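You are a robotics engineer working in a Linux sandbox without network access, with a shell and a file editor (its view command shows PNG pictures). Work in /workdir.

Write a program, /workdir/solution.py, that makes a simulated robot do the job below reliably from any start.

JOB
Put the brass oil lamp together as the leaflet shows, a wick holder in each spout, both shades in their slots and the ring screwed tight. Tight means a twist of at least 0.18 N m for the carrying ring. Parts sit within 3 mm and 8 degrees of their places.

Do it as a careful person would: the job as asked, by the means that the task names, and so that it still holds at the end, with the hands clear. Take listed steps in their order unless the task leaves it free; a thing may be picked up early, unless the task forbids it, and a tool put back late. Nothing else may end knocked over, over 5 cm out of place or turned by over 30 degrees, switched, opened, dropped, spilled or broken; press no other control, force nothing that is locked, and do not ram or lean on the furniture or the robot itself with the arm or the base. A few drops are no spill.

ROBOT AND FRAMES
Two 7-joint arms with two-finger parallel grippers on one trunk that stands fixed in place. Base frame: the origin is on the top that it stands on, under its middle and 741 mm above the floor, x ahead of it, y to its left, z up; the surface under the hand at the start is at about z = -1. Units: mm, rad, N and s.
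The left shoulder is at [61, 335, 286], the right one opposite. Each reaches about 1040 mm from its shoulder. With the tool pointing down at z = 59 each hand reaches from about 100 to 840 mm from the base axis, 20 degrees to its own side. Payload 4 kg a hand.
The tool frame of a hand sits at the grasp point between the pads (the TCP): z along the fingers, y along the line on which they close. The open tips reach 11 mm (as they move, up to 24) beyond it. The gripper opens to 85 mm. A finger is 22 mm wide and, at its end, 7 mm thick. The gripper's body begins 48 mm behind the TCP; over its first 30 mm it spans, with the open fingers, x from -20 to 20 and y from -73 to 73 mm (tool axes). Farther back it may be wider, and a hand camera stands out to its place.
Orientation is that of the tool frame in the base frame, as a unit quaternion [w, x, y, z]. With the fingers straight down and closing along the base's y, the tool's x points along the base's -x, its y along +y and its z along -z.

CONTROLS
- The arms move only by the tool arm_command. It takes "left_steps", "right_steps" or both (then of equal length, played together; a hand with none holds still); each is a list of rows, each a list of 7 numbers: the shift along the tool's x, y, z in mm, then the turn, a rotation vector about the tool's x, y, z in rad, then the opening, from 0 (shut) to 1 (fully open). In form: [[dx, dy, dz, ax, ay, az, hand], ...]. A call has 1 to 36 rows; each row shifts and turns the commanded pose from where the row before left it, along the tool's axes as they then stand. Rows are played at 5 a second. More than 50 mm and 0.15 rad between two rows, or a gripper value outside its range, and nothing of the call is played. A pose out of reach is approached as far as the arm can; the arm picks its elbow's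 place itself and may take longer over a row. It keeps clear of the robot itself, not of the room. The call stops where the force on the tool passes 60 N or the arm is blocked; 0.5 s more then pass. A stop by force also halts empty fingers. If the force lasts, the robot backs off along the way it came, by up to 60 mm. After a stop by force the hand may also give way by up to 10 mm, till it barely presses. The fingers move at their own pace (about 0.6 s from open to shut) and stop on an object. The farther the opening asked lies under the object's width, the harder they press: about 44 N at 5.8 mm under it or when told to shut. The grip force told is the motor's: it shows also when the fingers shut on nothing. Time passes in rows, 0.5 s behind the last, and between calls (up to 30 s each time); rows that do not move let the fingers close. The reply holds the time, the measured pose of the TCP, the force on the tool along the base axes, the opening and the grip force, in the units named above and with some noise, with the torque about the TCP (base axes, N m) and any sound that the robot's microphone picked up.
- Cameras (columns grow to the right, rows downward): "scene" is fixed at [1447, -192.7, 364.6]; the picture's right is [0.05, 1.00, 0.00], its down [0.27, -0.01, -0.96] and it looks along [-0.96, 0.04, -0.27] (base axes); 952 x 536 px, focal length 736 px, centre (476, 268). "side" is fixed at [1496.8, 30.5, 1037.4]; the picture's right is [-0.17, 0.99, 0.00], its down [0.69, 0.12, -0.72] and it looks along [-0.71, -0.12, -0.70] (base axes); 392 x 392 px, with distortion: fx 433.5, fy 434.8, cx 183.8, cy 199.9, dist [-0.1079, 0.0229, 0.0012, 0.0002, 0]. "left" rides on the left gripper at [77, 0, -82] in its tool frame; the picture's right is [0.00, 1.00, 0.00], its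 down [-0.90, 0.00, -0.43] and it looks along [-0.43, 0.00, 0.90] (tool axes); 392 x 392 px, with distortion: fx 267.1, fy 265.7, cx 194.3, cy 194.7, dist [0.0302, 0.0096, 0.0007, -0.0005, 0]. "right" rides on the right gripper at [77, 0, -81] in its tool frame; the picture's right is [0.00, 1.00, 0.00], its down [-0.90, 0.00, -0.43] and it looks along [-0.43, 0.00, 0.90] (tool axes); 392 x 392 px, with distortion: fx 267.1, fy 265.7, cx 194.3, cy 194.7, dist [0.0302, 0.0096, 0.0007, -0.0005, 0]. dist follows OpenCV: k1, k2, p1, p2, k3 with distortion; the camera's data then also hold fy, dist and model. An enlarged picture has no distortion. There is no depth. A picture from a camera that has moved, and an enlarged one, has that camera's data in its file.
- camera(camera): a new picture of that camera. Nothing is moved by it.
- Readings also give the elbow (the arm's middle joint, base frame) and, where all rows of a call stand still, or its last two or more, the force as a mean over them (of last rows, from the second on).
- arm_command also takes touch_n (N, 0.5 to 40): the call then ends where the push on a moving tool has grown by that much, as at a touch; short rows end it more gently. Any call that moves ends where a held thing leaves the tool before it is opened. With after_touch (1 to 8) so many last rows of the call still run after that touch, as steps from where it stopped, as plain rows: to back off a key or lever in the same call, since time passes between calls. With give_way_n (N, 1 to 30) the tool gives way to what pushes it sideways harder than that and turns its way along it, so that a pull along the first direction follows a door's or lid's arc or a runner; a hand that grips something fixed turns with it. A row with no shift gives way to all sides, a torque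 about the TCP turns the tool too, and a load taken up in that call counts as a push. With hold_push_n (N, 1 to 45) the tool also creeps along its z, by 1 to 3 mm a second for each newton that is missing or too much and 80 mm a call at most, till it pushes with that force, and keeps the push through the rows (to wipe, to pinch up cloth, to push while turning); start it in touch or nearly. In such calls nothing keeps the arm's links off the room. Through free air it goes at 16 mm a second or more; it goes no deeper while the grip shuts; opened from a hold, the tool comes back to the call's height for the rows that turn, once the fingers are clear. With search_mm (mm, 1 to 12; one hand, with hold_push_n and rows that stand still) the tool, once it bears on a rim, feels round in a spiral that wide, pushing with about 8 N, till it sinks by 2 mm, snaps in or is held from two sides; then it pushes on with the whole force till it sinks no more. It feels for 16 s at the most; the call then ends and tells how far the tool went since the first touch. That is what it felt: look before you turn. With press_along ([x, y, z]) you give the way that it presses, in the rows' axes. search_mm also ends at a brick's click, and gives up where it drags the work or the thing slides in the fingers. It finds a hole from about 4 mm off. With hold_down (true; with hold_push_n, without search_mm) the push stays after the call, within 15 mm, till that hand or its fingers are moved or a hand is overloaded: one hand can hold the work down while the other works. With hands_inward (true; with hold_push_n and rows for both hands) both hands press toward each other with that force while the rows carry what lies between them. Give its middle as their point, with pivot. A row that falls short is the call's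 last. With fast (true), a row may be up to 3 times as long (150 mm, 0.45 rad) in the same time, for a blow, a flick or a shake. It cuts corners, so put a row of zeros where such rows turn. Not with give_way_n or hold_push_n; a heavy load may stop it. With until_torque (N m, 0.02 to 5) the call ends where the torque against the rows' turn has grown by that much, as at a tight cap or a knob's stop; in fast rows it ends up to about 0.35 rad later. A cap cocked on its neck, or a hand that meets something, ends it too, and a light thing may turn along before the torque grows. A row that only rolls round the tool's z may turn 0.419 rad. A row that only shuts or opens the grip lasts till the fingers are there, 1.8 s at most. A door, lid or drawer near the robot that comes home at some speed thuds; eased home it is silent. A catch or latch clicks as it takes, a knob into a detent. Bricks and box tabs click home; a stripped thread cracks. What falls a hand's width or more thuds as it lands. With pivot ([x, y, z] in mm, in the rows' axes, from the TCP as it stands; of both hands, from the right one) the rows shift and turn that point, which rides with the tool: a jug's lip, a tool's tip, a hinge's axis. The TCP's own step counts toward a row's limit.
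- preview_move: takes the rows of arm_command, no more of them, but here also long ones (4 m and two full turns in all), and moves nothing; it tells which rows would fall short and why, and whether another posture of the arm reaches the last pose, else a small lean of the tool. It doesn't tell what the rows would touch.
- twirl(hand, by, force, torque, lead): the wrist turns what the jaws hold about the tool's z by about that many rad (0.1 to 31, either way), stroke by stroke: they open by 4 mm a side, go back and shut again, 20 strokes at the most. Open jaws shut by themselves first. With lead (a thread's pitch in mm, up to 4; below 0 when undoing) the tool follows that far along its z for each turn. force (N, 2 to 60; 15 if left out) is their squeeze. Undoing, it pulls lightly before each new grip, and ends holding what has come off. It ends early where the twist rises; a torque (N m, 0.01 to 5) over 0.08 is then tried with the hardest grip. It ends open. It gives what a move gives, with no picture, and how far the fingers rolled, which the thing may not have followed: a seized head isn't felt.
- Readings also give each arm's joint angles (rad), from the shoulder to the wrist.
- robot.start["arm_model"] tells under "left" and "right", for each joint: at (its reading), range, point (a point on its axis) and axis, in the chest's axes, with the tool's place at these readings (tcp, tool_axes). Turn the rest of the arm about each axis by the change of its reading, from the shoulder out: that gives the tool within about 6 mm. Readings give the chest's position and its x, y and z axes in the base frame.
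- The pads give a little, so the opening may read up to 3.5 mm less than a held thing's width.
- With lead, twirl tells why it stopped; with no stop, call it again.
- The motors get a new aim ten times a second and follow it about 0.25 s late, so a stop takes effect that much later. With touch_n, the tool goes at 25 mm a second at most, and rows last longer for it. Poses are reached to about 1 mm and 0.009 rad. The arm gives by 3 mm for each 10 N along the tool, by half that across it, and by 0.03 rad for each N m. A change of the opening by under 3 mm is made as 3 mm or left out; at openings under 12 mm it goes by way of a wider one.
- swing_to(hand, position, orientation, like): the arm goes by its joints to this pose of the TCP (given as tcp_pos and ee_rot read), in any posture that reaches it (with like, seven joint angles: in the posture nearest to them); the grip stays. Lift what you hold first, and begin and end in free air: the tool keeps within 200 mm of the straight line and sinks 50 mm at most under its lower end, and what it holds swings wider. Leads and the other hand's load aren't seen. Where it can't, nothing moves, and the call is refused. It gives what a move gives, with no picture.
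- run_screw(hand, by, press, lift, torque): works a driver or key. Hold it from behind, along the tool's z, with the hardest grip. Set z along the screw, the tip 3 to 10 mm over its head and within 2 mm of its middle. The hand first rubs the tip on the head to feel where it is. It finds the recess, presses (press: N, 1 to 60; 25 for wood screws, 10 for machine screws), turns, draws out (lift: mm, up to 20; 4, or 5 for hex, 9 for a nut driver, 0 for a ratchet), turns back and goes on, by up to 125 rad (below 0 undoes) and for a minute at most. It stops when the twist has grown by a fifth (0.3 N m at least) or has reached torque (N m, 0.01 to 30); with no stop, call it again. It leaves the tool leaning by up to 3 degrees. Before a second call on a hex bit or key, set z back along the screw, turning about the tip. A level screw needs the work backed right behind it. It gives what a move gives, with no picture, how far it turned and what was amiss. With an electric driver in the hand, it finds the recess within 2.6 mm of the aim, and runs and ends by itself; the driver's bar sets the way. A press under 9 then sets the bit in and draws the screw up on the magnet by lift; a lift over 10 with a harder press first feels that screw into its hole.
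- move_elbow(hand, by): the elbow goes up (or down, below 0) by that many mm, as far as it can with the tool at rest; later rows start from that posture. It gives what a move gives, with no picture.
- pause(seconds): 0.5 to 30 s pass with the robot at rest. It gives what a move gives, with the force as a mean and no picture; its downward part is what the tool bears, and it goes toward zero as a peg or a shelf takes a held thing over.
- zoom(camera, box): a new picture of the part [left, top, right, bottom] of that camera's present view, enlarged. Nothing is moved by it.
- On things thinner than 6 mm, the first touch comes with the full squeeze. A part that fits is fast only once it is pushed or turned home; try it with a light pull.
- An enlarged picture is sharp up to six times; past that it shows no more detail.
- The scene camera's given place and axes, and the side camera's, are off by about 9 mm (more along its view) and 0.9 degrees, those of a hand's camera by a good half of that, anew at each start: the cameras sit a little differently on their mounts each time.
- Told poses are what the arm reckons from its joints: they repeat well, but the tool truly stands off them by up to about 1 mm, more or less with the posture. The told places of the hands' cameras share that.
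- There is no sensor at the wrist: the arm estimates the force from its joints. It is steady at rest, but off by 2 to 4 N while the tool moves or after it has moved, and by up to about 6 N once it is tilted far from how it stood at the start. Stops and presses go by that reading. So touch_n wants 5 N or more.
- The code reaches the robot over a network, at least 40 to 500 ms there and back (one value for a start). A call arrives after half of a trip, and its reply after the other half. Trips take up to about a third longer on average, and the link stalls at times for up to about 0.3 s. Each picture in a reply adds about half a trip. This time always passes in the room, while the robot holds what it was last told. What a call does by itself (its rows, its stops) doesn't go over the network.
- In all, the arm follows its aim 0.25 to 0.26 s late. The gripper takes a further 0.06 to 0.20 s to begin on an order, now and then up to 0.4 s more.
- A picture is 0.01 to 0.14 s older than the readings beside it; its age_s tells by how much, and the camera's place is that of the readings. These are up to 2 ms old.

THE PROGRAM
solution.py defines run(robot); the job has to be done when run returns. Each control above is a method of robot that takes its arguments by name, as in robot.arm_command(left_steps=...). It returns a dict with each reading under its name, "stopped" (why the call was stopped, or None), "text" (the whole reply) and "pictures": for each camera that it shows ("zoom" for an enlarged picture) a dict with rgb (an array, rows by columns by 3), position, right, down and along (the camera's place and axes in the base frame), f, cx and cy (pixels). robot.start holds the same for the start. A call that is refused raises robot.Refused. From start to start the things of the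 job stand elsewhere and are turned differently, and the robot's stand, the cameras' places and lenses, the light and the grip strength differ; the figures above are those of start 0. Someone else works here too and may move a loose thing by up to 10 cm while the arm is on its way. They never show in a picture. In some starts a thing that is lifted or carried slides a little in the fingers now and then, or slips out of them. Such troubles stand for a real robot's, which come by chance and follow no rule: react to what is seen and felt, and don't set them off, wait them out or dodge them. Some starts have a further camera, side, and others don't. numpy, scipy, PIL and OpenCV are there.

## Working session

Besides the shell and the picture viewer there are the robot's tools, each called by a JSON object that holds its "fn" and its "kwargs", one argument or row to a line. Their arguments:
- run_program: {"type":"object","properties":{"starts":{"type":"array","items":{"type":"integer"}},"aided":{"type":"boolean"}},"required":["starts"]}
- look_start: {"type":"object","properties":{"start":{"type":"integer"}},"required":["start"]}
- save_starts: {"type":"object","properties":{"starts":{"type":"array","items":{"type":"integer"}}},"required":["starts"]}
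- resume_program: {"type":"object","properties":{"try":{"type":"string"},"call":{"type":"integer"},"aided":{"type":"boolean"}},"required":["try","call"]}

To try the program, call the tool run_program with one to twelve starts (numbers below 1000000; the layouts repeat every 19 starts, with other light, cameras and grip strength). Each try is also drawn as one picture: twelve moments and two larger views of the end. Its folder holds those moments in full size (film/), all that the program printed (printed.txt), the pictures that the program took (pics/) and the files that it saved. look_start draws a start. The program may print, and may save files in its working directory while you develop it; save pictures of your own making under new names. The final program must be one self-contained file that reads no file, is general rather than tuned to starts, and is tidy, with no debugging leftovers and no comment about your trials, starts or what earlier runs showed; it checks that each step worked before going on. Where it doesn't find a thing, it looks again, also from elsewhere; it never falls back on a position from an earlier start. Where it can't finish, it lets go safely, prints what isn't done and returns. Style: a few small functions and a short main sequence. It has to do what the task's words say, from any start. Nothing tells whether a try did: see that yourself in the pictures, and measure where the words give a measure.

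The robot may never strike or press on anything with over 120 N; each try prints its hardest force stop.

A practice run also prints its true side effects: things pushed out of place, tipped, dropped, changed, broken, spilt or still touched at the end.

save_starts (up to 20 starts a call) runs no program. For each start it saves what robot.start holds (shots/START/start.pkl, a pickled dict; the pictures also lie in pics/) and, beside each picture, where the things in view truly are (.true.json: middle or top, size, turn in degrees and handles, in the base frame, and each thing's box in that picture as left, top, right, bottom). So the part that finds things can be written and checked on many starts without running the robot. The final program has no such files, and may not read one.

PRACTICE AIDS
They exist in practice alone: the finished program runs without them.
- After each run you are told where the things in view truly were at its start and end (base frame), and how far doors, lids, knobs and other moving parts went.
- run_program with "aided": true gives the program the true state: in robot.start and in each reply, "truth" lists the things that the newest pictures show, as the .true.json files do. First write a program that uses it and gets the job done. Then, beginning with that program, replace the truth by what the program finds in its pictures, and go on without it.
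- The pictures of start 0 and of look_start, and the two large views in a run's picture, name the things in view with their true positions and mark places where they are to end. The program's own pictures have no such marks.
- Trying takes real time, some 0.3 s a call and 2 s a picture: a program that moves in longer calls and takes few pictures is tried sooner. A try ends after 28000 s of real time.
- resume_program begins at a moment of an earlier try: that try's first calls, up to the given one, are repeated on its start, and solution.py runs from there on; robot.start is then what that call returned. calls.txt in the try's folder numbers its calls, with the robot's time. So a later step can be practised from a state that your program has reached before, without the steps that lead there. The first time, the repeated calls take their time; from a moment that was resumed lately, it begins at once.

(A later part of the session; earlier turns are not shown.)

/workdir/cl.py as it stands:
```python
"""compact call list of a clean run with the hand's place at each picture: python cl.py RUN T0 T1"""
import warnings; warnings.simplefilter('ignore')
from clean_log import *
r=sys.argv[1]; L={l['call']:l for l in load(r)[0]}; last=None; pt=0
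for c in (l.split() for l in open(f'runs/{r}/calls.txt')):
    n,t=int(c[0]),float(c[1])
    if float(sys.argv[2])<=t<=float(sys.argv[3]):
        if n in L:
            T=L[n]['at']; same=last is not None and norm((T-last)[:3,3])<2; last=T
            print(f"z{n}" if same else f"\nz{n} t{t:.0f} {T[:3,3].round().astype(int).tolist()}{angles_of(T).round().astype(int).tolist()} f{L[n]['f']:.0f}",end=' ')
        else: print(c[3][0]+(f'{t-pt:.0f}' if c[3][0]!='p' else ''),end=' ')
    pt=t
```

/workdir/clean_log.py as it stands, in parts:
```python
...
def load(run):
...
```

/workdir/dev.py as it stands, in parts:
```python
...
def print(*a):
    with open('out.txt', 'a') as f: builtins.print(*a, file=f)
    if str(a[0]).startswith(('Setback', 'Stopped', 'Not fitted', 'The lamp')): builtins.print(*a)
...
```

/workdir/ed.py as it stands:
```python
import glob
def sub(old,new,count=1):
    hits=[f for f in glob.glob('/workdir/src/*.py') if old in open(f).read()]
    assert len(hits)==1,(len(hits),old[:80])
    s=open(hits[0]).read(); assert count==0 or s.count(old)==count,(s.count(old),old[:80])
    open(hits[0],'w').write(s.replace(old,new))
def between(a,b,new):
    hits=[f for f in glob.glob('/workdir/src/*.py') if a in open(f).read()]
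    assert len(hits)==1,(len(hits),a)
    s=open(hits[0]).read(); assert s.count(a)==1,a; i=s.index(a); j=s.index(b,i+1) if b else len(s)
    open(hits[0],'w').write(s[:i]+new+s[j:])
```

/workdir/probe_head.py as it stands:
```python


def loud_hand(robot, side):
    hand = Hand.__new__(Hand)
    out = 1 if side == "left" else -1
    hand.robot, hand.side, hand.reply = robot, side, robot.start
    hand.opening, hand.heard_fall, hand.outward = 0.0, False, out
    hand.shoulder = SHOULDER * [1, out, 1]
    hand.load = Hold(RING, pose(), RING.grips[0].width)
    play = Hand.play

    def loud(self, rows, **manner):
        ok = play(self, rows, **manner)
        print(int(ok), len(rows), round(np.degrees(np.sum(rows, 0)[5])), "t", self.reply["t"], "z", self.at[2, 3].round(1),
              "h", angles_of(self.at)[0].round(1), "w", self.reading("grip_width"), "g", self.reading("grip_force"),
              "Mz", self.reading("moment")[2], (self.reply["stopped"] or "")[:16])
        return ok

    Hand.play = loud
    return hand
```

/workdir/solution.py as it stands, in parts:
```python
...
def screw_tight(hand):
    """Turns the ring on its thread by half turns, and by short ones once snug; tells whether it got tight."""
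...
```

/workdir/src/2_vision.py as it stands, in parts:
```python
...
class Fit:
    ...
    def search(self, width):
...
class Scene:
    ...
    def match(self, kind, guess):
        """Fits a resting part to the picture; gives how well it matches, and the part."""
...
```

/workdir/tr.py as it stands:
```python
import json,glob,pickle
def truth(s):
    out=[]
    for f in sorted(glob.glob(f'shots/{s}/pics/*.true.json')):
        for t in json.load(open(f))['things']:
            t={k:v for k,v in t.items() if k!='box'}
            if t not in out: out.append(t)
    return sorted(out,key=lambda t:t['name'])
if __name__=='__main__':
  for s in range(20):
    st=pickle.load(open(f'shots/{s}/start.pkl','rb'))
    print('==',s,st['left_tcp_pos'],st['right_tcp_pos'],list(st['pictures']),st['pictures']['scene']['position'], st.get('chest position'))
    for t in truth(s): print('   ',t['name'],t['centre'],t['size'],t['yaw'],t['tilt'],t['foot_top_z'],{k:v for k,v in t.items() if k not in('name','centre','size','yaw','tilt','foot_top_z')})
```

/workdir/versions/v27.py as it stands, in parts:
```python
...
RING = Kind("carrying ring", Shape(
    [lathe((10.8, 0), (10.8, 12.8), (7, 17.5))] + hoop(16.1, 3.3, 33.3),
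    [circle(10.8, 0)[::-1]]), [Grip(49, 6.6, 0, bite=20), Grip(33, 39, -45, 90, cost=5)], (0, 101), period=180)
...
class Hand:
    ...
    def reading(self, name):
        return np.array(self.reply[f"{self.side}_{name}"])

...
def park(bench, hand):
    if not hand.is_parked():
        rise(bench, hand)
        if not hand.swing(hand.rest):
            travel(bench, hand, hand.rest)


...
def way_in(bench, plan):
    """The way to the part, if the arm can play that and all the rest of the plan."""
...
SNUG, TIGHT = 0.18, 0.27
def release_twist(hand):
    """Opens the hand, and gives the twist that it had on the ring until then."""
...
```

```bash
cd /workdir; grep -n " roll " runs/042_start84/out.txt | head -3 | cut -c1-250; python - <<'EOF'
import glob,re,collections
import numpy as np
W=collections.Counter(); odd=[]; n=0; q6=[]
for f in sorted(glob.glob('runs/*/out.txt')):
    L=[l for l in open(f) if re.match(r'#\d+ t[\d.]+ roll ',l)]
    if not L: continue
    n+=1
    ws=[float(re.search(r' w ([\d.]+)',l).group(1)) for l in L]
    ws=[w for w in ws if w<30]
    for w in ws: W[round(w,1)]+=1
    if max(ws)>7.3: odd.append((f[5:-8],ws[-6:],len(ws)))
    qs=[np.array(re.search(r' q \[([^\]]+)\]',l).group(1).split(),float) for l in L if ' q [' in l]
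    if qs: q6.append((f[5:-8],np.min(qs,0).tolist(),np.max(qs,0).tolist()))
print(n,sorted(W.items())); print(*odd,sep='\n')
print(np.min([q[1] for q in q6],0),np.max([q[2] for q in q6],0))
print([q for q in q6 if q[1][5]<0.5 or q[2][6]>2.8 or q[1][6]<-2.8][:8])
EOF
```

```text
77 [(6.2, 5), (6.3, 19), (6.4, 37), (6.5, 67), (6.6, 30), (6.7, 208), (6.8, 392), (6.9, 111), (7.0, 4), (7.1, 3), (7.2, 23), (7.3, 1), (7.6, 2), (7.7, 2), (7.8, 1), (8.0, 1), (8.5, 1), (9.9, 1), (10.0, 1)]
('015_start10', [6.9, 6.9, 6.9, 6.9, 7.6, 9.9], 12)
('015_start17', [6.7, 6.7, 6.7, 7.0, 7.7, 7.7], 15)
('016_start20', [6.8, 6.8, 6.8, 6.8, 6.8, 7.8], 12)
('016_start33', [6.8, 6.8, 6.8, 6.8, 6.8, 8.0], 12)
('016_start35', [6.8, 6.8, 6.8, 6.8, 7.2, 10.0], 12)
('021_start10', [6.9, 6.9, 6.9, 6.9, 6.9, 7.6], 12)
('031_start61', [6.8, 6.8, 6.8, 7.1, 6.8, 8.5], 12)
[-2.4 -1.  -2.6  1.1 -2.6 -2.1 -2.2] [2.6 1.3 1.6 2.2 1.  1.7 3.1]
[('020_start29', [-0.2, 0.6, -2.1, 1.6, -2.6, -2.1, 0.7], [-0.0, 1.3, -1.2, 1.6, -1.9, -1.3, 3.1])]
```

```bash
cd /workdir; grep -h "swing_to REFUSED" runs/0[34]*/out.txt | cut -d' ' -f2- | cut -c1-150 | sort | uniq -c | sort -rn | head -5; python - <<'EOF'
import glob,re
n=0
for f in glob.glob('runs/0[2-4]*/out.txt'):
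    L=[int(l.split()[0][1:]) for l in open(f) if 'swing_to REFUSED' in l]
    t=[a for a in L if a+1 in L and a+2 in L]
    if t: print(f,t)
EOF
python - <<'EOF'
import sys; sys.path.insert(0,'/workdir')
from ed import sub
sub('''        park(bench, hands[hand is hands[0]])
        way = way_in(bench, plan)
''','''        park(bench, hands[hand is hands[0]])
        if plan.seat and plan.part.kind is RING:  # screwing needs the posture that the arm has at rest
            park(bench, hand)
        way = way_in(bench, plan)
''')
sub('''        twist = release_twist(hand)
        if twist > TIGHT:
''','''        pried_open = hand.reading("grip_width") > hand.load.width + 1.5  # a weak grip yields at about 0.3 N m
        twist = release_twist(hand)
        if twist > TIGHT or pried_open:
''')
EOF
cd /workdir; cat src/*.py > versions/v28.py; diff versions/v27.py versions/v28.py; awk 'length>120' versions/v28.py | wc -l
```

```text
1474a1475,1476
>         if plan.seat and plan.part.kind is RING:  # screwing needs the posture that the arm has at rest
>             park(bench, hand)
1727a1730
>         pried_open = hand.reading("grip_width") > hand.load.width + 1.5  # a weak grip yields at about 0.3 N m
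1729c1732
<         if twist > TIGHT:
---
>         if twist > TIGHT or pried_open:
0
```

```bash
cd /workdir; diff versions/v27.py versions/v28.py; cat src/*.py | cmp - versions/v28.py; cat > probe124.py <<'EOF'


def run(robot):
    global TIGHT
    TIGHT = 9
    hand = loud_hand(robot, "right")
    print(screw_tight(hand))
EOF
cat src/*.py probe_head.py probe124.py > solution.py; python -c "import solution"
```

```text
1474a1475,1476
>         if plan.seat and plan.part.kind is RING:  # screwing needs the posture that the arm has at rest
>             park(bench, hand)
1727a1730
>         pried_open = hand.reading("grip_width") > hand.load.width + 1.5  # a weak grip yields at about 0.3 N m
1729c1732
<         if twist > TIGHT:
---
>         if twist > TIGHT or pried_open:
```

{"fn": "resume_program", "kwargs": {
  "try": "045_start124",
  "call": 747
}}

```text
start 124: the program ran to its end; ended at 1143 s after 10 calls; force stops 0; side effects: none; picture: runs/049_start124/film.png
truly, at the start (base frame, mm): lamp foot middle [405.0, -79.0, 100.0], turned 84.0 degrees; vase turning middle [543.0, -289.0, 16.0], turned 145.0 degrees; ball turning middle [295.0, 26.0, 5.0], turned 114.0 degrees; oil font middle [671.0, -150.0, 13.0], turned 18.0 degrees; wick holder middle [508.0, -219.0, 14.0], turned -2.0 degrees; wick holder middle [352.0, 55.0, 14.0], turned 177.0 degrees; wick holder middle [286.0, -149.0, 14.0], turned -12.0 degrees; wick holder middle [235.0, 200.0, 14.0], turned 43.0 degrees; font cover middle [580.0, -11.0, 2.0], turned 60.0 degrees; shade arm middle [797.0, -222.0, 1.0], turned -103.0 degrees; lamp shade middle [202.0, 67.0, 35.0], turned 125.0 degrees; lamp shade middle [161.0, 126.0, 35.0], turned 125.0 degrees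; spool turning middle [394.0, 128.0, 15.0], turned -91.0 degrees; wooden collar middle [250.0, -20.0, 1.0], turned 104.0 degrees; carrying ring middle [64.0, 215.0, 3.0], turned -57.0 degrees; oil lamp leaflet middle [398.0, -426.0, 128.0], turned 155.0 degrees
truly, at the end (base frame, mm): lamp foot middle [405.0, -78.0, 100.0], turned 84.0 degrees; vase turning middle [406.0, -79.0, 38.0], turned 122.0 degrees; ball turning middle [406.0, -79.0, 69.0], turned 79.0 degrees; oil font middle [405.0, -78.0, 97.0], turned 84.0 degrees; wick holder middle [367.0, -29.0, 116.0], turned 6.0 degrees; wick holder middle [444.0, -126.0, 116.0], turned 170.0 degrees; wick holder middle [454.0, -39.0, 116.0], turned -50.0 degrees; wick holder middle [356.0, -117.0, 116.0], turned 35.0 degrees; font cover middle [405.0, -77.0, 122.0], turned 69.0 degrees; shade arm middle [405.0, -79.0, 135.0], turned -96.0 degrees; lamp shade middle [202.0, 67.0, 35.0], turned 125.0 degrees; lamp shade middle [161.0, 126.0, 35.0], turned 125.0 degrees; spool turning middle [405.0, -78.0, 161.0], turned -97.0 degrees; wooden collar middle [406.0, -78.0, 187.0], turned 98.0 degrees; carrying ring middle [405.0, -78.0, 220.0], turned -150.0 degrees; shade block middle [181.0, 96.0, 3.0], turned 125.0 degrees
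0 9 180 t 1130.5 z 246.8 h 57.9 w 6.8 g 19.5 Mz -0.23 stopped in row 4
1 1 10 t 1131.4 z 246.7 h 48.3 w 6.8 g 19.7 Mz 0.11 
1 2 0 t 1132.5 z 246.7 h 48.2 w 6.8 g 20.7 Mz 0.02 
1 6 0 t 1134.9 z 246.7 h 47.8 w 54.7 g 0.0 Mz -0.12 
1 1 0 t 1135.8 z 245.4 h 47.8 w 54.7 g 0.2 Mz -0.07 
1 1 0 t 1137.1 z 245.2 h 48.0 w 6.8 g 19.7 Mz -0.03 
0 5 107 t 1138.5 z 245.1 h 32.6 w 6.8 g 19.9 Mz -0.44 stopped in row 2
1 1 10 t 1139.4 z 244.9 h 23.7 w 9.1 g 20.1 Mz 0.31 
1 2 0 t 1140.5 z 244.9 h 23.7 w 9.1 g 19.7 Mz 0.26 
1 6 0 t 1142.9 z 245.0 h 22.8 w 55.1 g 0.0 Mz -0.21 
True
```

```bash
cd /workdir; cp versions/v28.py solution.py; python -c "import solution"; timeout 500 python mock.py 1005 2>&1 | tail -3 | cut -c1-200; cmp solution.py versions/v28.py && echo clean
```

```text
The lamp is put together.
clean
```

{"fn": "run_program", "kwargs": {
  "starts": [128,129,130,132,134,135,136,137,138,140,141,143]
}}

```text
start 128: the program ran to its end; ended at 1173 s after 807 calls; force stops 0; side effects: none; picture: runs/050_start128/film.png
truly, at the start (base frame, mm): lamp foot middle [326.0, -198.0, 100.0], turned 120.0 degrees; vase turning middle [366.0, -368.0, 16.0], turned 66.0 degrees; ball turning middle [344.0, -58.0, 5.0], turned -69.0 degrees; oil font middle [460.0, -525.0, 13.0], turned 62.0 degrees; wick holder middle [253.0, -6.0, 13.0], turned -124.0 degrees; wick holder middle [115.0, 227.0, 13.0], turned 77.0 degrees; wick holder middle [272.0, -91.0, 13.0], turned 5.0 degrees; wick holder middle [189.0, -179.0, 13.0], turned -88.0 degrees; font cover middle [445.0, -345.0, 2.0], turned -176.0 degrees; shade arm middle [562.0, -266.0, 1.0], turned 121.0 degrees; lamp shade middle [223.0, 65.0, 34.0], turned 128.0 degrees; lamp shade middle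 [179.0, 122.0, 34.0], turned 128.0 degrees; spool turning middle [221.0, -246.0, 15.0], turned 24.0 degrees; wooden collar middle [268.0, 106.0, 1.0], turned 23.0 degrees; carrying ring middle [342.0, 27.0, 3.0], turned 9.0 degrees; oil lamp leaflet middle [229.0, -583.0, 127.0], turned 129.0 degrees
truly, at the end (base frame, mm): lamp foot middle [327.0, -198.0, 100.0], turned 119.0 degrees; vase turning middle [327.0, -198.0, 38.0], turned 98.0 degrees; ball turning middle [327.0, -198.0, 69.0], turned -55.0 degrees; oil font middle [327.0, -197.0, 97.0], turned 119.0 degrees; wick holder middle [267.0, -180.0, 115.0], turned -124.0 degrees; wick holder middle [344.0, -137.0, 115.0], turned 79.0 degrees; wick holder middle [387.0, -214.0, 115.0], turned 33.0 degrees; wick holder middle [310.0, -257.0, 115.0], turned -117.0 degrees; font cover middle [327.0, -198.0, 122.0], turned -176.0 degrees; shade arm middle [327.0, -198.0, 135.0], turned 120.0 degrees; lamp shade middle [292.0, -136.0, 164.0], turned 120.0 degrees; lamp shade middle [363.0, -261.0, 164.0], turned 120.0 degrees; spool turning middle [327.0, -197.0, 161.0], turned 23.0 degrees; wooden collar middle [327.0, -197.0, 187.0], turned 38.0 degrees; carrying ring middle [327.0, -198.0, 220.0], turned 72.0 degrees; oil lamp leaflet middle [229.0, -583.0, 127.0], turned 129.0 degrees
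The lamp is put together.

start 129: the program ran to its end; ended at 1273 s after 820 calls; force stops 0; side effects: none; picture: runs/050_start129/film.png
truly, at the start (base frame, mm): lamp foot middle [426.0, -154.0, 99.0], turned 142.0 degrees; vase turning middle [840.0, -209.0, 15.0], turned 154.0 degrees; ball turning middle [374.0, -26.0, 4.0], turned 29.0 degrees; oil font middle [601.0, -230.0, 12.0], turned 146.0 degrees; wick holder middle [277.0, -200.0, 12.0], turned 74.0 degrees; wick holder middle [49.0, 197.0, 12.0], turned 160.0 degrees; wick holder middle [161.0, -169.0, 12.0], turned 130.0 degrees; wick holder middle [125.0, -58.0, 12.0], turned -22.0 degrees; font cover middle [635.0, -68.0, 1.0], turned -37.0 degrees; shade arm middle [768.0, -319.0, 0.0], turned -42.0 degrees; lamp shade middle [289.0, 5.0, 33.0], turned 143.0 degrees; lamp shade middle [232.0, 48.0, 33.0], turned 143.0 degrees; spool turning middle [201.0, 166.0, 14.0], turned -18.0 degrees; wooden collar middle [511.0, 60.0, 0.0], turned 104.0 degrees; carrying ring middle [334.0, 114.0, 2.0], turned -133.0 degrees; oil lamp leaflet middle [405.0, -463.0, 126.0], turned 153.0 degrees
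truly, at the end (base frame, mm): lamp foot middle [428.0, -154.0, 99.0], turned 141.0 degrees; vase turning middle [429.0, -153.0, 37.0], turned 127.0 degrees; ball turning middle [427.0, -154.0, 68.0], turned 36.0 degrees; oil font middle [428.0, -154.0, 96.0], turned 141.0 degrees; wick holder middle [421.0, -92.0, 114.0], turned 69.0 degrees; wick holder middle [491.0, -147.0, 114.0], turned -178.0 degrees; wick holder middle [435.0, -215.0, 114.0], turned 118.0 degrees; wick holder middle [366.0, -161.0, 114.0], turned -30.0 degrees; font cover middle [428.0, -154.0, 120.0], turned -30.0 degrees; shade arm middle [428.0, -154.0, 133.0], turned -38.0 degrees; lamp shade middle [485.0, -198.0, 163.0], turned 142.0 degrees; lamp shade middle [373.0, -109.0, 163.0], turned 141.0 degrees; spool turning middle [429.0, -154.0, 159.0], turned -21.0 degrees; wooden collar middle [429.0, -154.0, 185.0], turned 110.0 degrees; carrying ring middle [428.0, -154.0, 219.0], turned 87.0 degrees; oil lamp leaflet middle [405.0, -463.0, 126.0], turned 153.0 degrees
Setback: the spool is not in the hand.
Setback: the shade is not in the hand.
The lamp is put together.

start 130: the simulator could not run this start; take another

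start 132: the program ran to its end; ended at 1356 s after 790 calls; force stops 0; side effects: none; picture: runs/050_start132/film.png
truly, at the start (base frame, mm): lamp foot middle [378.0, -207.0, 101.0], turned 107.0 degrees; vase turning middle [496.0, -354.0, 17.0], turned 163.0 degrees; ball turning middle [302.0, 9.0, 6.0], turned -153.0 degrees; oil font middle [549.0, -494.0, 14.0], turned 81.0 degrees; wick holder middle [304.0, 116.0, 15.0], turned -46.0 degrees; wick holder middle [328.0, -57.0, 15.0], turned -111.0 degrees; wick holder middle [236.0, -223.0, 15.0], turned -74.0 degrees; wick holder middle [281.0, -77.0, 15.0], turned -113.0 degrees; font cover middle [583.0, -201.0, 3.0], turned -90.0 degrees; shade arm middle [727.0, -432.0, 2.0], turned 167.0 degrees; lamp shade middle [221.0, 67.0, 36.0], turned 158.0 degrees; lamp shade middle [155.0, 95.0, 36.0], turned 158.0 degrees; spool turning middle [249.0, 159.0, 16.0], turned 7.0 degrees; wooden collar middle [473.0, -86.0, 2.0], turned -144.0 degrees; carrying ring middle [390.0, 14.0, 4.0], turned 30.0 degrees; oil lamp leaflet middle [331.0, -597.0, 129.0], turned 139.0 degrees
truly, at the end (base frame, mm): lamp foot middle [417.0, -262.0, 101.0], turned 106.0 degrees; vase turning middle [417.0, -262.0, 39.0], turned 158.0 degrees; ball turning middle [417.0, -262.0, 70.0], turned -109.0 degrees; oil font middle [417.0, -261.0, 98.0], turned 106.0 degrees; wick holder middle [447.0, -207.0, 116.0], turned -92.0 degrees; wick holder middle [362.0, -232.0, 117.0], turned -123.0 degrees; wick holder middle [472.0, -291.0, 116.0], turned -70.0 degrees; wick holder middle [387.0, -316.0, 117.0], turned -78.0 degrees; font cover middle [418.0, -263.0, 123.0], turned -89.0 degrees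; shade arm middle [418.0, -261.0, 136.0], turned 106.0 degrees; lamp shade middle [399.0, -192.0, 165.0], turned 106.0 degrees; lamp shade middle [438.0, -330.0, 165.0], turned 106.0 degrees; spool turning middle [417.0, -262.0, 162.0], turned 8.0 degrees; wooden collar middle [418.0, -262.0, 188.0], turned -158.0 degrees; carrying ring middle [417.0, -262.0, 221.0], turned 48.0 degrees; oil lamp leaflet middle [331.0, -597.0, 129.0], turned 139.0 degrees
Setback: the lamp is not where it was.
The lamp is put together.

start 134: the program ran to its end; ended at 862 s after 400 calls; force stops 0; side effects: none; picture: runs/050_start134/film.png
truly, at the start (base frame, mm): lamp foot middle [171.0, -132.0, 105.0], turned 90.0 degrees; vase turning middle [-2.0, -217.0, 21.0], turned -51.0 degrees; ball turning middle [198.0, 316.0, 10.0], turned 62.0 degrees; oil font middle [177.0, -419.0, 18.0], turned -84.0 degrees; wick holder middle [78.0, -53.0, 18.0], turned -162.0 degrees; wick holder middle [191.0, 261.0, 18.0], turned -110.0 degrees; wick holder middle [165.0, -2.0, 18.0], turned -158.0 degrees; wick holder middle [7.0, -88.0, 18.0], turned -37.0 degrees; font cover middle [286.0, -476.0, 7.0], turned 133.0 degrees; shade arm middle [315.0, -223.0, 6.0], turned -93.0 degrees; lamp shade middle [172.0, 85.0, 39.0], turned 107.0 degrees; lamp shade middle [152.0, 154.0, 39.0], turned 107.0 degrees; spool turning middle [244.0, 238.0, 20.0], turned 154.0 degrees; wooden collar middle [279.0, -53.0, 6.0], turned 21.0 degrees; carrying ring middle [305.0, 317.0, 8.0], turned -137.0 degrees
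truly, at the end (base frame, mm): lamp foot middle [171.0, -132.0, 105.0], turned 90.0 degrees; vase turning middle [55.0, -239.0, 21.0], turned 92.0 degrees; ball turning middle [198.0, 316.0, 10.0], turned 62.0 degrees; oil font middle [177.0, -419.0, 18.0], turned -84.0 degrees; wick holder middle [78.0, -53.0, 18.0], turned -162.0 degrees; wick holder middle [191.0, 261.0, 18.0], turned -110.0 degrees; wick holder middle [165.0, -2.0, 18.0], turned -158.0 degrees; wick holder middle [7.0, -88.0, 18.0], turned -37.0 degrees; font cover middle [286.0, -476.0, 7.0], turned 133.0 degrees; shade arm middle [315.0, -223.0, 6.0], turned -93.0 degrees; lamp shade middle [172.0, 85.0, 39.0], turned 107.0 degrees; lamp shade middle [152.0, 154.0, 39.0], turned 107.0 degrees; spool turning middle [244.0, 238.0, 20.0], turned 154.0 degrees; wooden collar middle [279.0, -53.0, 6.0], turned 21.0 degrees; carrying ring middle [305.0, 317.0, 8.0], turned -137.0 degrees
Setback: the left hand did not get through.
Setback: the vase cannot be taken where it is.
Setback: the vase cannot be taken where it is.
Setback: the vase cannot be taken where it is.
Setback: the vase cannot be taken where it is.
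Setback: the vase cannot be taken where it is.
Setback: the vase cannot be taken where it is.
Setback: the vase cannot be taken where it is.
Setback: the vase cannot be taken where it is.
Setback: the vase cannot be taken where it is.
Setback: the vase cannot be taken where it is.
Setback: the vase cannot be taken where it is.
Setback: the vase cannot be taken where it is.
Setback: the vase cannot be taken where it is.
Setback: the vase cannot be taken where it is.
Not fitted: vase, ball, font, wick holder, wick holder, wick holder, wick holder, font cover, shade arm, spool, collar, carrying ring, shade, shade.

start 135: the program ran to its end; ended at 1215 s after 775 calls; force stops 0; side effects: none; picture: runs/050_start135/film.png
truly, at the start (base frame, mm): lamp foot middle [434.0, -124.0, 101.0], turned -150.0 degrees; vase turning middle [804.0, -241.0, 17.0], turned -95.0 degrees; ball turning middle [282.0, 196.0, 6.0], turned 18.0 degrees; oil font middle [637.0, -129.0, 14.0], turned -38.0 degrees; wick holder middle [557.0, 26.0, 14.0], turned 52.0 degrees; wick holder middle [271.0, 269.0, 14.0], turned 36.0 degrees; wick holder middle [352.0, 4.0, 14.0], turned -91.0 degrees; wick holder middle [259.0, -124.0, 14.0], turned -14.0 degrees; font cover middle [410.0, 120.0, 3.0], turned 151.0 degrees; shade arm middle [706.0, -35.0, 2.0], turned 158.0 degrees; lamp shade middle [301.0, 89.0, 35.0], turned 147.0 degrees; lamp shade middle [241.0, 129.0, 35.0], turned 147.0 degrees; spool turning middle [253.0, -186.0, 16.0], turned 145.0 degrees; wooden collar middle [184.0, 299.0, 2.0], turned 160.0 degrees; carrying ring middle [498.0, 82.0, 4.0], turned 176.0 degrees; oil lamp leaflet middle [644.0, -453.0, 128.0], turned 141.0 degrees
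truly, at the end (base frame, mm): lamp foot middle [434.0, -123.0, 101.0], turned -150.0 degrees; vase turning middle [433.0, -123.0, 38.0], turned -95.0 degrees; ball turning middle [434.0, -124.0, 69.0], turned 68.0 degrees; oil font middle [434.0, -123.0, 97.0], turned 31.0 degrees; wick holder middle [419.0, -183.0, 116.0], turned 51.0 degrees; wick holder middle [495.0, -138.0, 116.0], turned 36.0 degrees; wick holder middle [374.0, -109.0, 116.0], turned -91.0 degrees; wick holder middle [449.0, -62.0, 116.0], turned -2.0 degrees; font cover middle [435.0, -124.0, 122.0], turned 168.0 degrees; shade arm middle [434.0, -123.0, 135.0], turned -149.0 degrees; lamp shade middle [495.0, -86.0, 165.0], turned -148.0 degrees; lamp shade middle [373.0, -161.0, 165.0], turned -149.0 degrees; spool turning middle [434.0, -123.0, 161.0], turned 146.0 degrees; wooden collar middle [434.0, -123.0, 187.0], turned 145.0 degrees; carrying ring middle [434.0, -123.0, 221.0], turned -18.0 degrees; oil lamp leaflet middle [644.0, -453.0, 128.0], turned 141.0 degrees
The lamp is put together.

start 136: the program ran to its end; ended at 1188 s after 846 calls; force stops 0; side effects: none; picture: runs/050_start136/film.png
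truly, at the start (base frame, mm): lamp foot middle [544.0, -43.0, 99.0], turned 71.0 degrees; vase turning middle [419.0, -270.0, 15.0], turned -141.0 degrees; ball turning middle [497.0, -217.0, 4.0], turned -152.0 degrees; oil font middle [664.0, -387.0, 12.0], turned -113.0 degrees; wick holder middle [263.0, -41.0, 12.0], turned 31.0 degrees; wick holder middle [152.0, 162.0, 12.0], turned 36.0 degrees; wick holder middle [310.0, 241.0, 12.0], turned 160.0 degrees; wick holder middle [248.0, -111.0, 12.0], turned 125.0 degrees; font cover middle [784.0, -130.0, 1.0], turned 174.0 degrees; shade arm middle [696.0, -262.0, 0.0], turned 127.0 degrees; lamp shade middle [340.0, 40.0, 33.0], turned 175.0 degrees; lamp shade middle [269.0, 46.0, 33.0], turned 175.0 degrees; spool turning middle [367.0, -88.0, 14.0], turned 163.0 degrees; wooden collar middle [376.0, 104.0, 0.0], turned -136.0 degrees; carrying ring middle [192.0, 248.0, 2.0], turned -83.0 degrees; oil lamp leaflet middle [447.0, -476.0, 126.0], turned 142.0 degrees
truly, at the end (base frame, mm): lamp foot middle [544.0, -42.0, 99.0], turned 71.0 degrees; vase turning middle [544.0, -42.0, 37.0], turned -126.0 degrees; ball turning middle [544.0, -42.0, 68.0], turned -155.0 degrees; oil font middle [544.0, -42.0, 96.0], turned -109.0 degrees; wick holder middle [600.0, -15.0, 114.0], turned 45.0 degrees; wick holder middle [488.0, -69.0, 114.0], turned 173.0 degrees; wick holder middle [571.0, -98.0, 114.0], turned 109.0 degrees; font cover middle [544.0, -43.0, 120.0], turned -174.0 degrees; shade arm middle [544.0, -42.0, 133.0], turned -109.0 degrees; lamp shade middle [520.0, -111.0, 163.0], turned -108.0 degrees; lamp shade middle [567.0, 25.0, 163.0], turned -108.0 degrees; spool turning middle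 [544.0, -42.0, 159.0], turned 145.0 degrees; wooden collar middle [544.0, -42.0, 185.0], turned -140.0 degrees; carrying ring middle [544.0, -42.0, 219.0], turned -169.0 degrees; oil lamp leaflet middle [447.0, -476.0, 126.0], turned 142.0 degrees
The lamp is put together.

start 137: the program ran to its end; ended at 1115 s after 805 calls; force stops 0; side effects: none; picture: runs/050_start137/film.png
truly, at the start (base frame, mm): lamp foot middle [557.0, -281.0, 101.0], turned -157.0 degrees; vase turning middle [699.0, -213.0, 17.0], turned -97.0 degrees; ball turning middle [502.0, 5.0, 6.0], turned -21.0 degrees; oil font middle [716.0, -464.0, 14.0], turned -3.0 degrees; wick holder middle [301.0, 122.0, 15.0], turned -168.0 degrees; wick holder middle [364.0, 100.0, 15.0], turned 22.0 degrees; wick holder middle [290.0, -168.0, 15.0], turned -8.0 degrees; wick holder middle [378.0, 154.0, 15.0], turned -70.0 degrees; font cover middle [365.0, -244.0, 3.0], turned -177.0 degrees; shade arm middle [848.0, -279.0, 2.0], turned 154.0 degrees; lamp shade middle [258.0, 21.0, 36.0], turned 130.0 degrees; lamp shade middle [211.0, 76.0, 36.0], turned 130.0 degrees; spool turning middle [449.0, -69.0, 16.0], turned -60.0 degrees; wooden collar middle [257.0, 196.0, 2.0], turned -56.0 degrees; carrying ring middle [390.0, -135.0, 4.0], turned -76.0 degrees; oil lamp leaflet middle [358.0, -496.0, 129.0], turned 145.0 degrees
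truly, at the end (base frame, mm): lamp foot middle [558.0, -280.0, 101.0], turned -157.0 degrees; vase turning middle [559.0, -279.0, 39.0], turned -113.0 degrees; ball turning middle [558.0, -279.0, 70.0], turned 6.0 degrees; oil font middle [559.0, -279.0, 98.0], turned 23.0 degrees; wick holder middle [617.0, -302.0, 116.0], turned -161.0 degrees; wick holder middle [501.0, -256.0, 116.0], turned 17.0 degrees; wick holder middle [582.0, -221.0, 116.0], turned 15.0 degrees; wick holder middle [535.0, -337.0, 116.0], turned -63.0 degrees; font cover middle [558.0, -280.0, 123.0], turned -177.0 degrees; shade arm middle [559.0, -280.0, 136.0], turned -157.0 degrees; lamp shade middle [492.0, -308.0, 165.0], turned 22.0 degrees; lamp shade middle [626.0, -252.0, 165.0], turned -157.0 degrees; spool turning middle [558.0, -280.0, 162.0], turned -53.0 degrees; wooden collar middle [559.0, -280.0, 188.0], turned -48.0 degrees; carrying ring middle [558.0, -280.0, 221.0], turned -33.0 degrees; oil lamp leaflet middle [358.0, -496.0, 129.0], turned 145.0 degrees
Setback: the font cover is not in the hand.
The lamp is put together.

start 138: the program ran to its end; ended at 1288 s after 809 calls; force stops 0; side effects: none; picture: runs/050_start138/film.png
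truly, at the start (base frame, mm): lamp foot middle [352.0, -408.0, 96.0], turned 26.0 degrees; vase turning middle [586.0, -523.0, 12.0], turned -96.0 degrees; ball turning middle [102.0, -152.0, 1.0], turned 19.0 degrees; oil font middle [486.0, -599.0, 9.0], turned 46.0 degrees; wick holder middle [322.0, 24.0, 10.0], turned 111.0 degrees; wick holder middle [348.0, 77.0, 10.0], turned -30.0 degrees; wick holder middle [481.0, -149.0, 10.0], turned 84.0 degrees; wick holder middle [395.0, 83.0, 10.0], turned -155.0 degrees; font cover middle [357.0, -95.0, -2.0], turned -9.0 degrees; shade arm middle [478.0, -249.0, -3.0], turned 114.0 degrees; lamp shade middle [223.0, 22.0, 31.0], turned 129.0 degrees; lamp shade middle [177.0, 77.0, 31.0], turned 129.0 degrees; spool turning middle [384.0, -199.0, 11.0], turned -28.0 degrees; wooden collar middle [109.0, -210.0, -3.0], turned -134.0 degrees; carrying ring middle [290.0, 151.0, -1.0], turned -10.0 degrees; oil lamp leaflet middle [203.0, -593.0, 124.0], turned 125.0 degrees
truly, at the end (base frame, mm): lamp foot middle [352.0, -409.0, 96.0], turned 26.0 degrees; vase turning middle [353.0, -410.0, 34.0], turned -114.0 degrees; ball turning middle [353.0, -409.0, 65.0], turned 89.0 degrees; oil font middle [353.0, -409.0, 93.0], turned 24.0 degrees; wick holder middle [331.0, -467.0, 112.0], turned 119.0 degrees; wick holder middle [295.0, -386.0, 112.0], turned -39.0 degrees; wick holder middle [375.0, -350.0, 112.0], turned 95.0 degrees; wick holder middle [410.0, -430.0, 112.0], turned -158.0 degrees; font cover middle [352.0, -409.0, 118.0], turned 0.0 degrees; shade arm middle [352.0, -409.0, 131.0], turned 25.0 degrees; lamp shade middle [287.0, -439.0, 161.0], turned -155.0 degrees; lamp shade middle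 [417.0, -379.0, 161.0], turned 25.0 degrees; spool turning middle [352.0, -408.0, 157.0], turned -33.0 degrees; wooden collar middle [352.0, -409.0, 183.0], turned -124.0 degrees; carrying ring middle [352.0, -409.0, 216.0], turned -34.0 degrees; oil lamp leaflet middle [203.0, -593.0, 124.0], turned 125.0 degrees
Setback: the left hand did not get through.
The lamp is put together.

start 140: the program ran to its end; ended at 1391 s after 1121 calls; force stops 0; side effects: none; picture: runs/050_start140/film.png
truly, at the start (base frame, mm): lamp foot middle [535.0, -120.0, 98.0], turned -65.0 degrees; vase turning middle [361.0, -16.0, 14.0], turned -75.0 degrees; ball turning middle [394.0, 64.0, 3.0], turned 101.0 degrees; oil font middle [666.0, -237.0, 11.0], turned -150.0 degrees; wick holder middle [66.0, 40.0, 12.0], turned 30.0 degrees; wick holder middle [222.0, 67.0, 12.0], turned 63.0 degrees; wick holder middle [319.0, 74.0, 12.0], turned 77.0 degrees; wick holder middle [213.0, -52.0, 12.0], turned -129.0 degrees; font cover middle [467.0, 149.0, 0.0], turned 89.0 degrees; shade arm middle [578.0, -363.0, -1.0], turned -62.0 degrees; lamp shade middle [253.0, 142.0, 33.0], turned 138.0 degrees; lamp shade middle [199.0, 190.0, 33.0], turned 138.0 degrees; spool turning middle [405.0, -71.0, 13.0], turned 25.0 degrees; wooden collar middle [88.0, 242.0, -1.0], turned -8.0 degrees; carrying ring middle [364.0, 167.0, 1.0], turned -29.0 degrees; oil lamp leaflet middle [415.0, -500.0, 126.0], turned 141.0 degrees
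truly, at the end (base frame, mm): lamp foot middle [535.0, -120.0, 98.0], turned -65.0 degrees; vase turning middle [535.0, -120.0, 36.0], turned -89.0 degrees; ball turning middle [535.0, -120.0, 67.0], turned 126.0 degrees; oil font middle [535.0, -119.0, 95.0], turned -66.0 degrees; wick holder middle [514.0, -178.0, 114.0], turned 52.0 degrees; wick holder middle [594.0, -141.0, 114.0], turned 88.0 degrees; wick holder middle [556.0, -61.0, 114.0], turned -136.0 degrees; font cover middle [535.0, -119.0, 120.0], turned 84.0 degrees; shade arm middle [536.0, -120.0, 133.0], turned -65.0 degrees; lamp shade middle [505.0, -55.0, 163.0], turned 115.0 degrees; lamp shade middle [566.0, -185.0, 163.0], turned 115.0 degrees; spool turning middle [535.0, -119.0, 159.0], turned 164.0 degrees; wooden collar middle [535.0, -120.0, 185.0], turned -44.0 degrees; carrying ring middle [535.0, -120.0, 218.0], turned -109.0 degrees; oil lamp leaflet middle [415.0, -500.0, 126.0], turned 141.0 degrees
Setback: the vase is not in the hand.
Setback: the vase is no longer there.
Setback: the left hand did not get through.
Setback: the hand did not get to the spool.
Setback: the hand did not get to the spool.
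Setback: the left hand did not get through.
Setback: the spool is not in the hand.
The lamp is put together.

start 141: the program ran to its end; ended at 1097 s after 838 calls; force stops 0; side effects: none; picture: runs/050_start141/film.png
truly, at the start (base frame, mm): lamp foot middle [401.0, -91.0, 101.0], turned 32.0 degrees; vase turning middle [277.0, 9.0, 17.0], turned -128.0 degrees; ball turning middle [235.0, 245.0, 6.0], turned 150.0 degrees; oil font middle [548.0, -226.0, 14.0], turned 167.0 degrees; wick holder middle [448.0, 116.0, 14.0], turned -101.0 degrees; wick holder middle [73.0, 67.0, 14.0], turned -162.0 degrees; wick holder middle [414.0, 174.0, 14.0], turned -1.0 degrees; wick holder middle [292.0, -180.0, 14.0], turned 12.0 degrees; font cover middle [532.0, 13.0, 3.0], turned -14.0 degrees; shade arm middle [681.0, -395.0, 2.0], turned -29.0 degrees; lamp shade middle [229.0, 94.0, 35.0], turned 116.0 degrees; lamp shade middle [197.0, 159.0, 35.0], turned 116.0 degrees; spool turning middle [420.0, 68.0, 16.0], turned -171.0 degrees; wooden collar middle [370.0, 150.0, 2.0], turned -60.0 degrees; carrying ring middle [295.0, 193.0, 4.0], turned -29.0 degrees; oil lamp leaflet middle [348.0, -477.0, 128.0], turned 142.0 degrees
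truly, at the end (base frame, mm): lamp foot middle [401.0, -90.0, 101.0], turned 32.0 degrees; vase turning middle [401.0, -89.0, 38.0], turned -162.0 degrees; ball turning middle [401.0, -89.0, 69.0], turned 136.0 degrees; oil font middle [402.0, -90.0, 97.0], turned -148.0 degrees; wick holder middle [463.0, -104.0, 116.0], turned -72.0 degrees; wick holder middle [388.0, -151.0, 116.0], turned 112.0 degrees; wick holder middle [341.0, -76.0, 116.0], turned -16.0 degrees; wick holder middle [416.0, -29.0, 116.0], turned 2.0 degrees; font cover middle [402.0, -90.0, 122.0], turned -28.0 degrees; shade arm middle [402.0, -90.0, 135.0], turned 32.0 degrees; lamp shade middle [341.0, -128.0, 165.0], turned 32.0 degrees; lamp shade middle [463.0, -52.0, 165.0], turned 32.0 degrees; spool turning middle [402.0, -91.0, 161.0], turned -154.0 degrees; wooden collar middle [402.0, -91.0, 187.0], turned -74.0 degrees; carrying ring middle [401.0, -90.0, 221.0], turned 151.0 degrees; oil lamp leaflet middle [348.0, -477.0, 128.0], turned 142.0 degrees
Setback: the left hand did not get through.
Setback: the font is not as it was.
The lamp is put together.

start 143: the program ran to its end; ended at 1376 s after 907 calls; force stops 0; side effects: none; picture: runs/050_start143/film.png
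truly, at the start (base frame, mm): lamp foot middle [405.0, -79.0, 97.0], turned 84.0 degrees; vase turning middle [543.0, -289.0, 13.0], turned 145.0 degrees; ball turning middle [295.0, 26.0, 2.0], turned 114.0 degrees; oil font middle [671.0, -150.0, 10.0], turned 18.0 degrees; wick holder middle [508.0, -219.0, 10.0], turned -2.0 degrees; wick holder middle [352.0, 55.0, 10.0], turned 177.0 degrees; wick holder middle [286.0, -149.0, 10.0], turned -12.0 degrees; wick holder middle [235.0, 200.0, 10.0], turned 43.0 degrees; font cover middle [580.0, -11.0, -1.0], turned 60.0 degrees; shade arm middle [797.0, -222.0, -2.0], turned -103.0 degrees; lamp shade middle [202.0, 67.0, 31.0], turned 125.0 degrees; lamp shade middle [161.0, 126.0, 31.0], turned 125.0 degrees; spool turning middle [394.0, 128.0, 12.0], turned -91.0 degrees; wooden collar middle [250.0, -20.0, -2.0], turned 104.0 degrees; carrying ring middle [64.0, 215.0, 0.0], turned -57.0 degrees; oil lamp leaflet middle [398.0, -426.0, 124.0], turned 155.0 degrees
truly, at the end (base frame, mm): lamp foot middle [406.0, -77.0, 97.0], turned 84.0 degrees; vase turning middle [406.0, -76.0, 35.0], turned 131.0 degrees; ball turning middle [406.0, -77.0, 66.0], turned 137.0 degrees; oil font middle [405.0, -76.0, 94.0], turned 84.0 degrees; wick holder middle [444.0, -125.0, 112.0], turned 6.0 degrees; wick holder middle [356.0, -115.0, 112.0], turned -174.0 degrees; wick holder middle [366.0, -28.0, 112.0], turned -6.0 degrees; wick holder middle [453.0, -38.0, 112.0], turned 51.0 degrees; font cover middle [405.0, -77.0, 118.0], turned 51.0 degrees; shade arm middle [406.0, -76.0, 131.0], turned -96.0 degrees; lamp shade middle [398.0, -148.0, 161.0], turned 84.0 degrees; lamp shade middle [413.0, -5.0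, 161.0], turned 84.0 degrees; spool turning middle [405.0, -77.0, 157.0], turned -96.0 degrees; wooden collar middle [406.0, -77.0, 183.0], turned 99.0 degrees; carrying ring middle [406.0, -77.0, 217.0], turned -136.0 degrees; oil lamp leaflet middle [398.0, -426.0, 124.0], turned 155.0 degrees
Setback: the left hand did not get through.
Setback: the left hand did not get through.
Setback: the right hand did not get through.
The lamp is put together.
```

View /workdir/runs/050_start134/film.png

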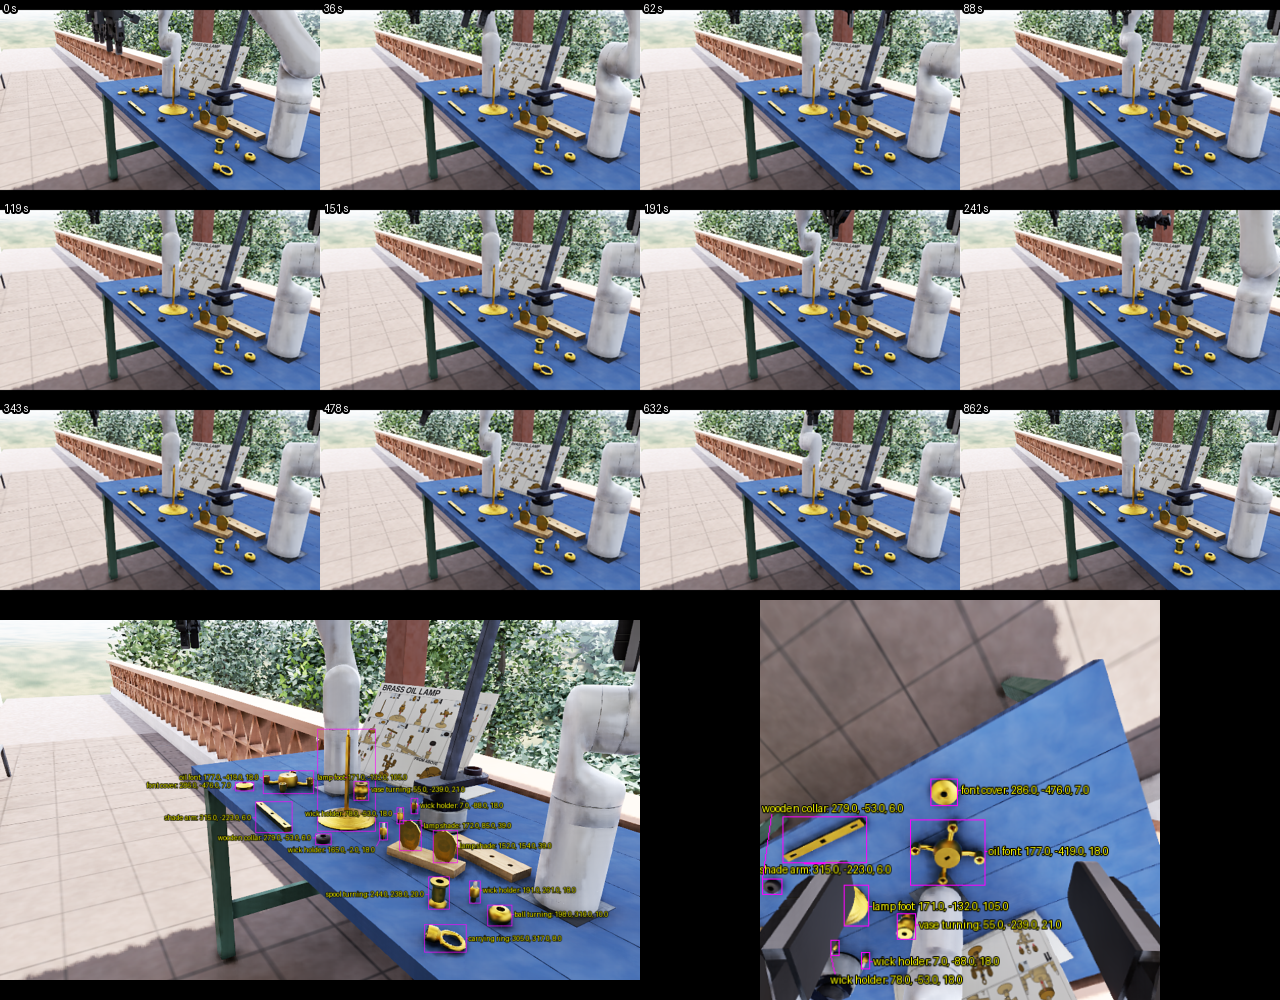

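```bash
cd /workdir; python cl.py 050_start134 0 300 | cut -c1-260 | head -60; cat clean_log.py; ls runs/050_start136/film
```

```text
p a1 s7 
z4 t9 [379, 560, 380][30, 0] f553 z5 p a1 s9 
z9 t22 [378, -561, 381][-30, 0] f558 z10 p a3 
z13 t29 [402, 99, 379][0, 20] f271 z14 z15 z16 z17 z18 z19 z20 p a2 
z23 t55 [210, 191, 380][35, -5] f271 z24 z25 z26 z27 z28 z29 z30 z31 s4 p a1 
z35 t75 [327, -551, 381][-40, 15] f271 z36 z37 p a3 
z40 t83 [648, -332, 379][0, 24] f271 p a3 
z43 t86 [450, -151, 380][0, 25] f271 p a2 
z46 t88 [209, -191, 381][0, -5] f271 z47 z48 z49 s6 p a4 
z53 t100 [442, 104, 377][-12, 18] f271 z54 z55 z56 p a2 
z59 t113 [192, 165, 379][36, -8] f271 z60 z61 s6 p a2 
z65 t121 [339, -495, 381][-35, 10] f271 z66 p a3 
z69 t125 [674, -313, 382][-28, 23] f271 p a3 
z72 t129 [461, -66, 379][21, 26] f271 p a2 
z75 t131 [249, -154, 382][23, -10] f271 z76 z77 z78 z79 s3 p a3 
z83 t139 [373, 170, 380][-2, 19] f271 z84 z85 p a3 
z88 t144 [198, 223, 380][57, -2] f271 z89 z90 s5 p a2 
z94 t154 [358, -596, 381][-61, 16] f271 z95 p a3 
z98 t158 [631, -352, 380][-23, 30] f271 p a3 
z101 t160 [483, -228, 381][18, 25] f271 z102 p a2 
z105 t164 [185, -148, 380][6, -4] f271 z106 z107 z108 a2 p p a2 p a2 a3 p a2 a1 p p a3 a4 p a1 p p a2 p a1 s5 p p p a2 p a2 p a2 p a2 p a2 p a2 
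z145 t210 [37, -174, 69][-135, 60] f502 p a1 p a3 a2 a2 p p a1 a1 p p a3 a1 
z160 t227 [37, -175, 360][-135, 60] f271 z161 z162 z163 z164 z165 z166 z167 p p a2 p a2 p a1 a1 
z176 t248 [183, -241, 359][-78, 15] f1221 p p a3 p a1 a1 
z183 t253 [24, -115, 360][-95, 15] f1152 p p a3 p a1 a1 
z190 t259 [-65, -298, 361][-102, 15] f1250 a31 z192 z193 
"""Rebuilds log entries (as in log.pkl) for a clean run: eye, at, side."""
import sys,glob,json,cv2,pickle,os,numpy as np
sys.path.insert(0,'/workdir/versions')
from v23 import *
def campose(d): return pose(d['position'],Rotation.from_matrix(np.array([d[k] for k in('right','down','along')]).T).as_matrix())
def load(run):
    cache=f'/tmp/cl_{run}.pkl'
    if os.path.exists(cache): return pickle.load(open(cache,'rb'))
    st=pickle.load(open('shots/1000/start.pkl','rb')); mounts={}
    class R: start=st
    calls=[l.split() for l in open(f'runs/{run}/calls.txt')]; z=[(int(c[0]),float(c[1])) for c in calls if c[3]=='zoom']
    fs=sorted(glob.glob(f'runs/{run}/pics/*zoom.json'),key=lambda f:int(f.split('/')[-1].split('_')[0]))
    ds=[json.load(open(f)) for f in fs]; told=Hand(R,'left').mount; out=[]
    for side,sg in(('left',1),('right',-1)):
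        idx=[i for i,d in enumerate(ds[:14]) if d['position'][1]*sg>480 and d['f']>450][:6]
        idx=[i for i in idx if i-idx[0]<6 and abs(ds[i]['f']-ds[idx[0]]['f'])<3][-2:]
        h=Hand(R,side); it=iter(idx)
        def picture(*a):
            i=next(it); return Picture(dict(ds[i],rgb=cv2.imread(fs[i][:-4]+'png')[...,::-1]),h.mount)
        h.picture=picture; ok=h.calibrate(); mounts[side]=h.mount
    for (c,t),f,d in zip(z,fs,ds): out.append(dict(d,call=c,t=t,file=f[:-4]+'png',at=campose(d)@inv(told)))
    pickle.dump((out,mounts),open(cache,'wb')); return out,mounts
00_0s.png
01_45s.png
02_83s.png
03_137s.png
04_195s.png
05_283s.png
06_394s.png
07_544s.png
08_732s.png
09_905s.png
10_1063s.png
11_1188s.png
```

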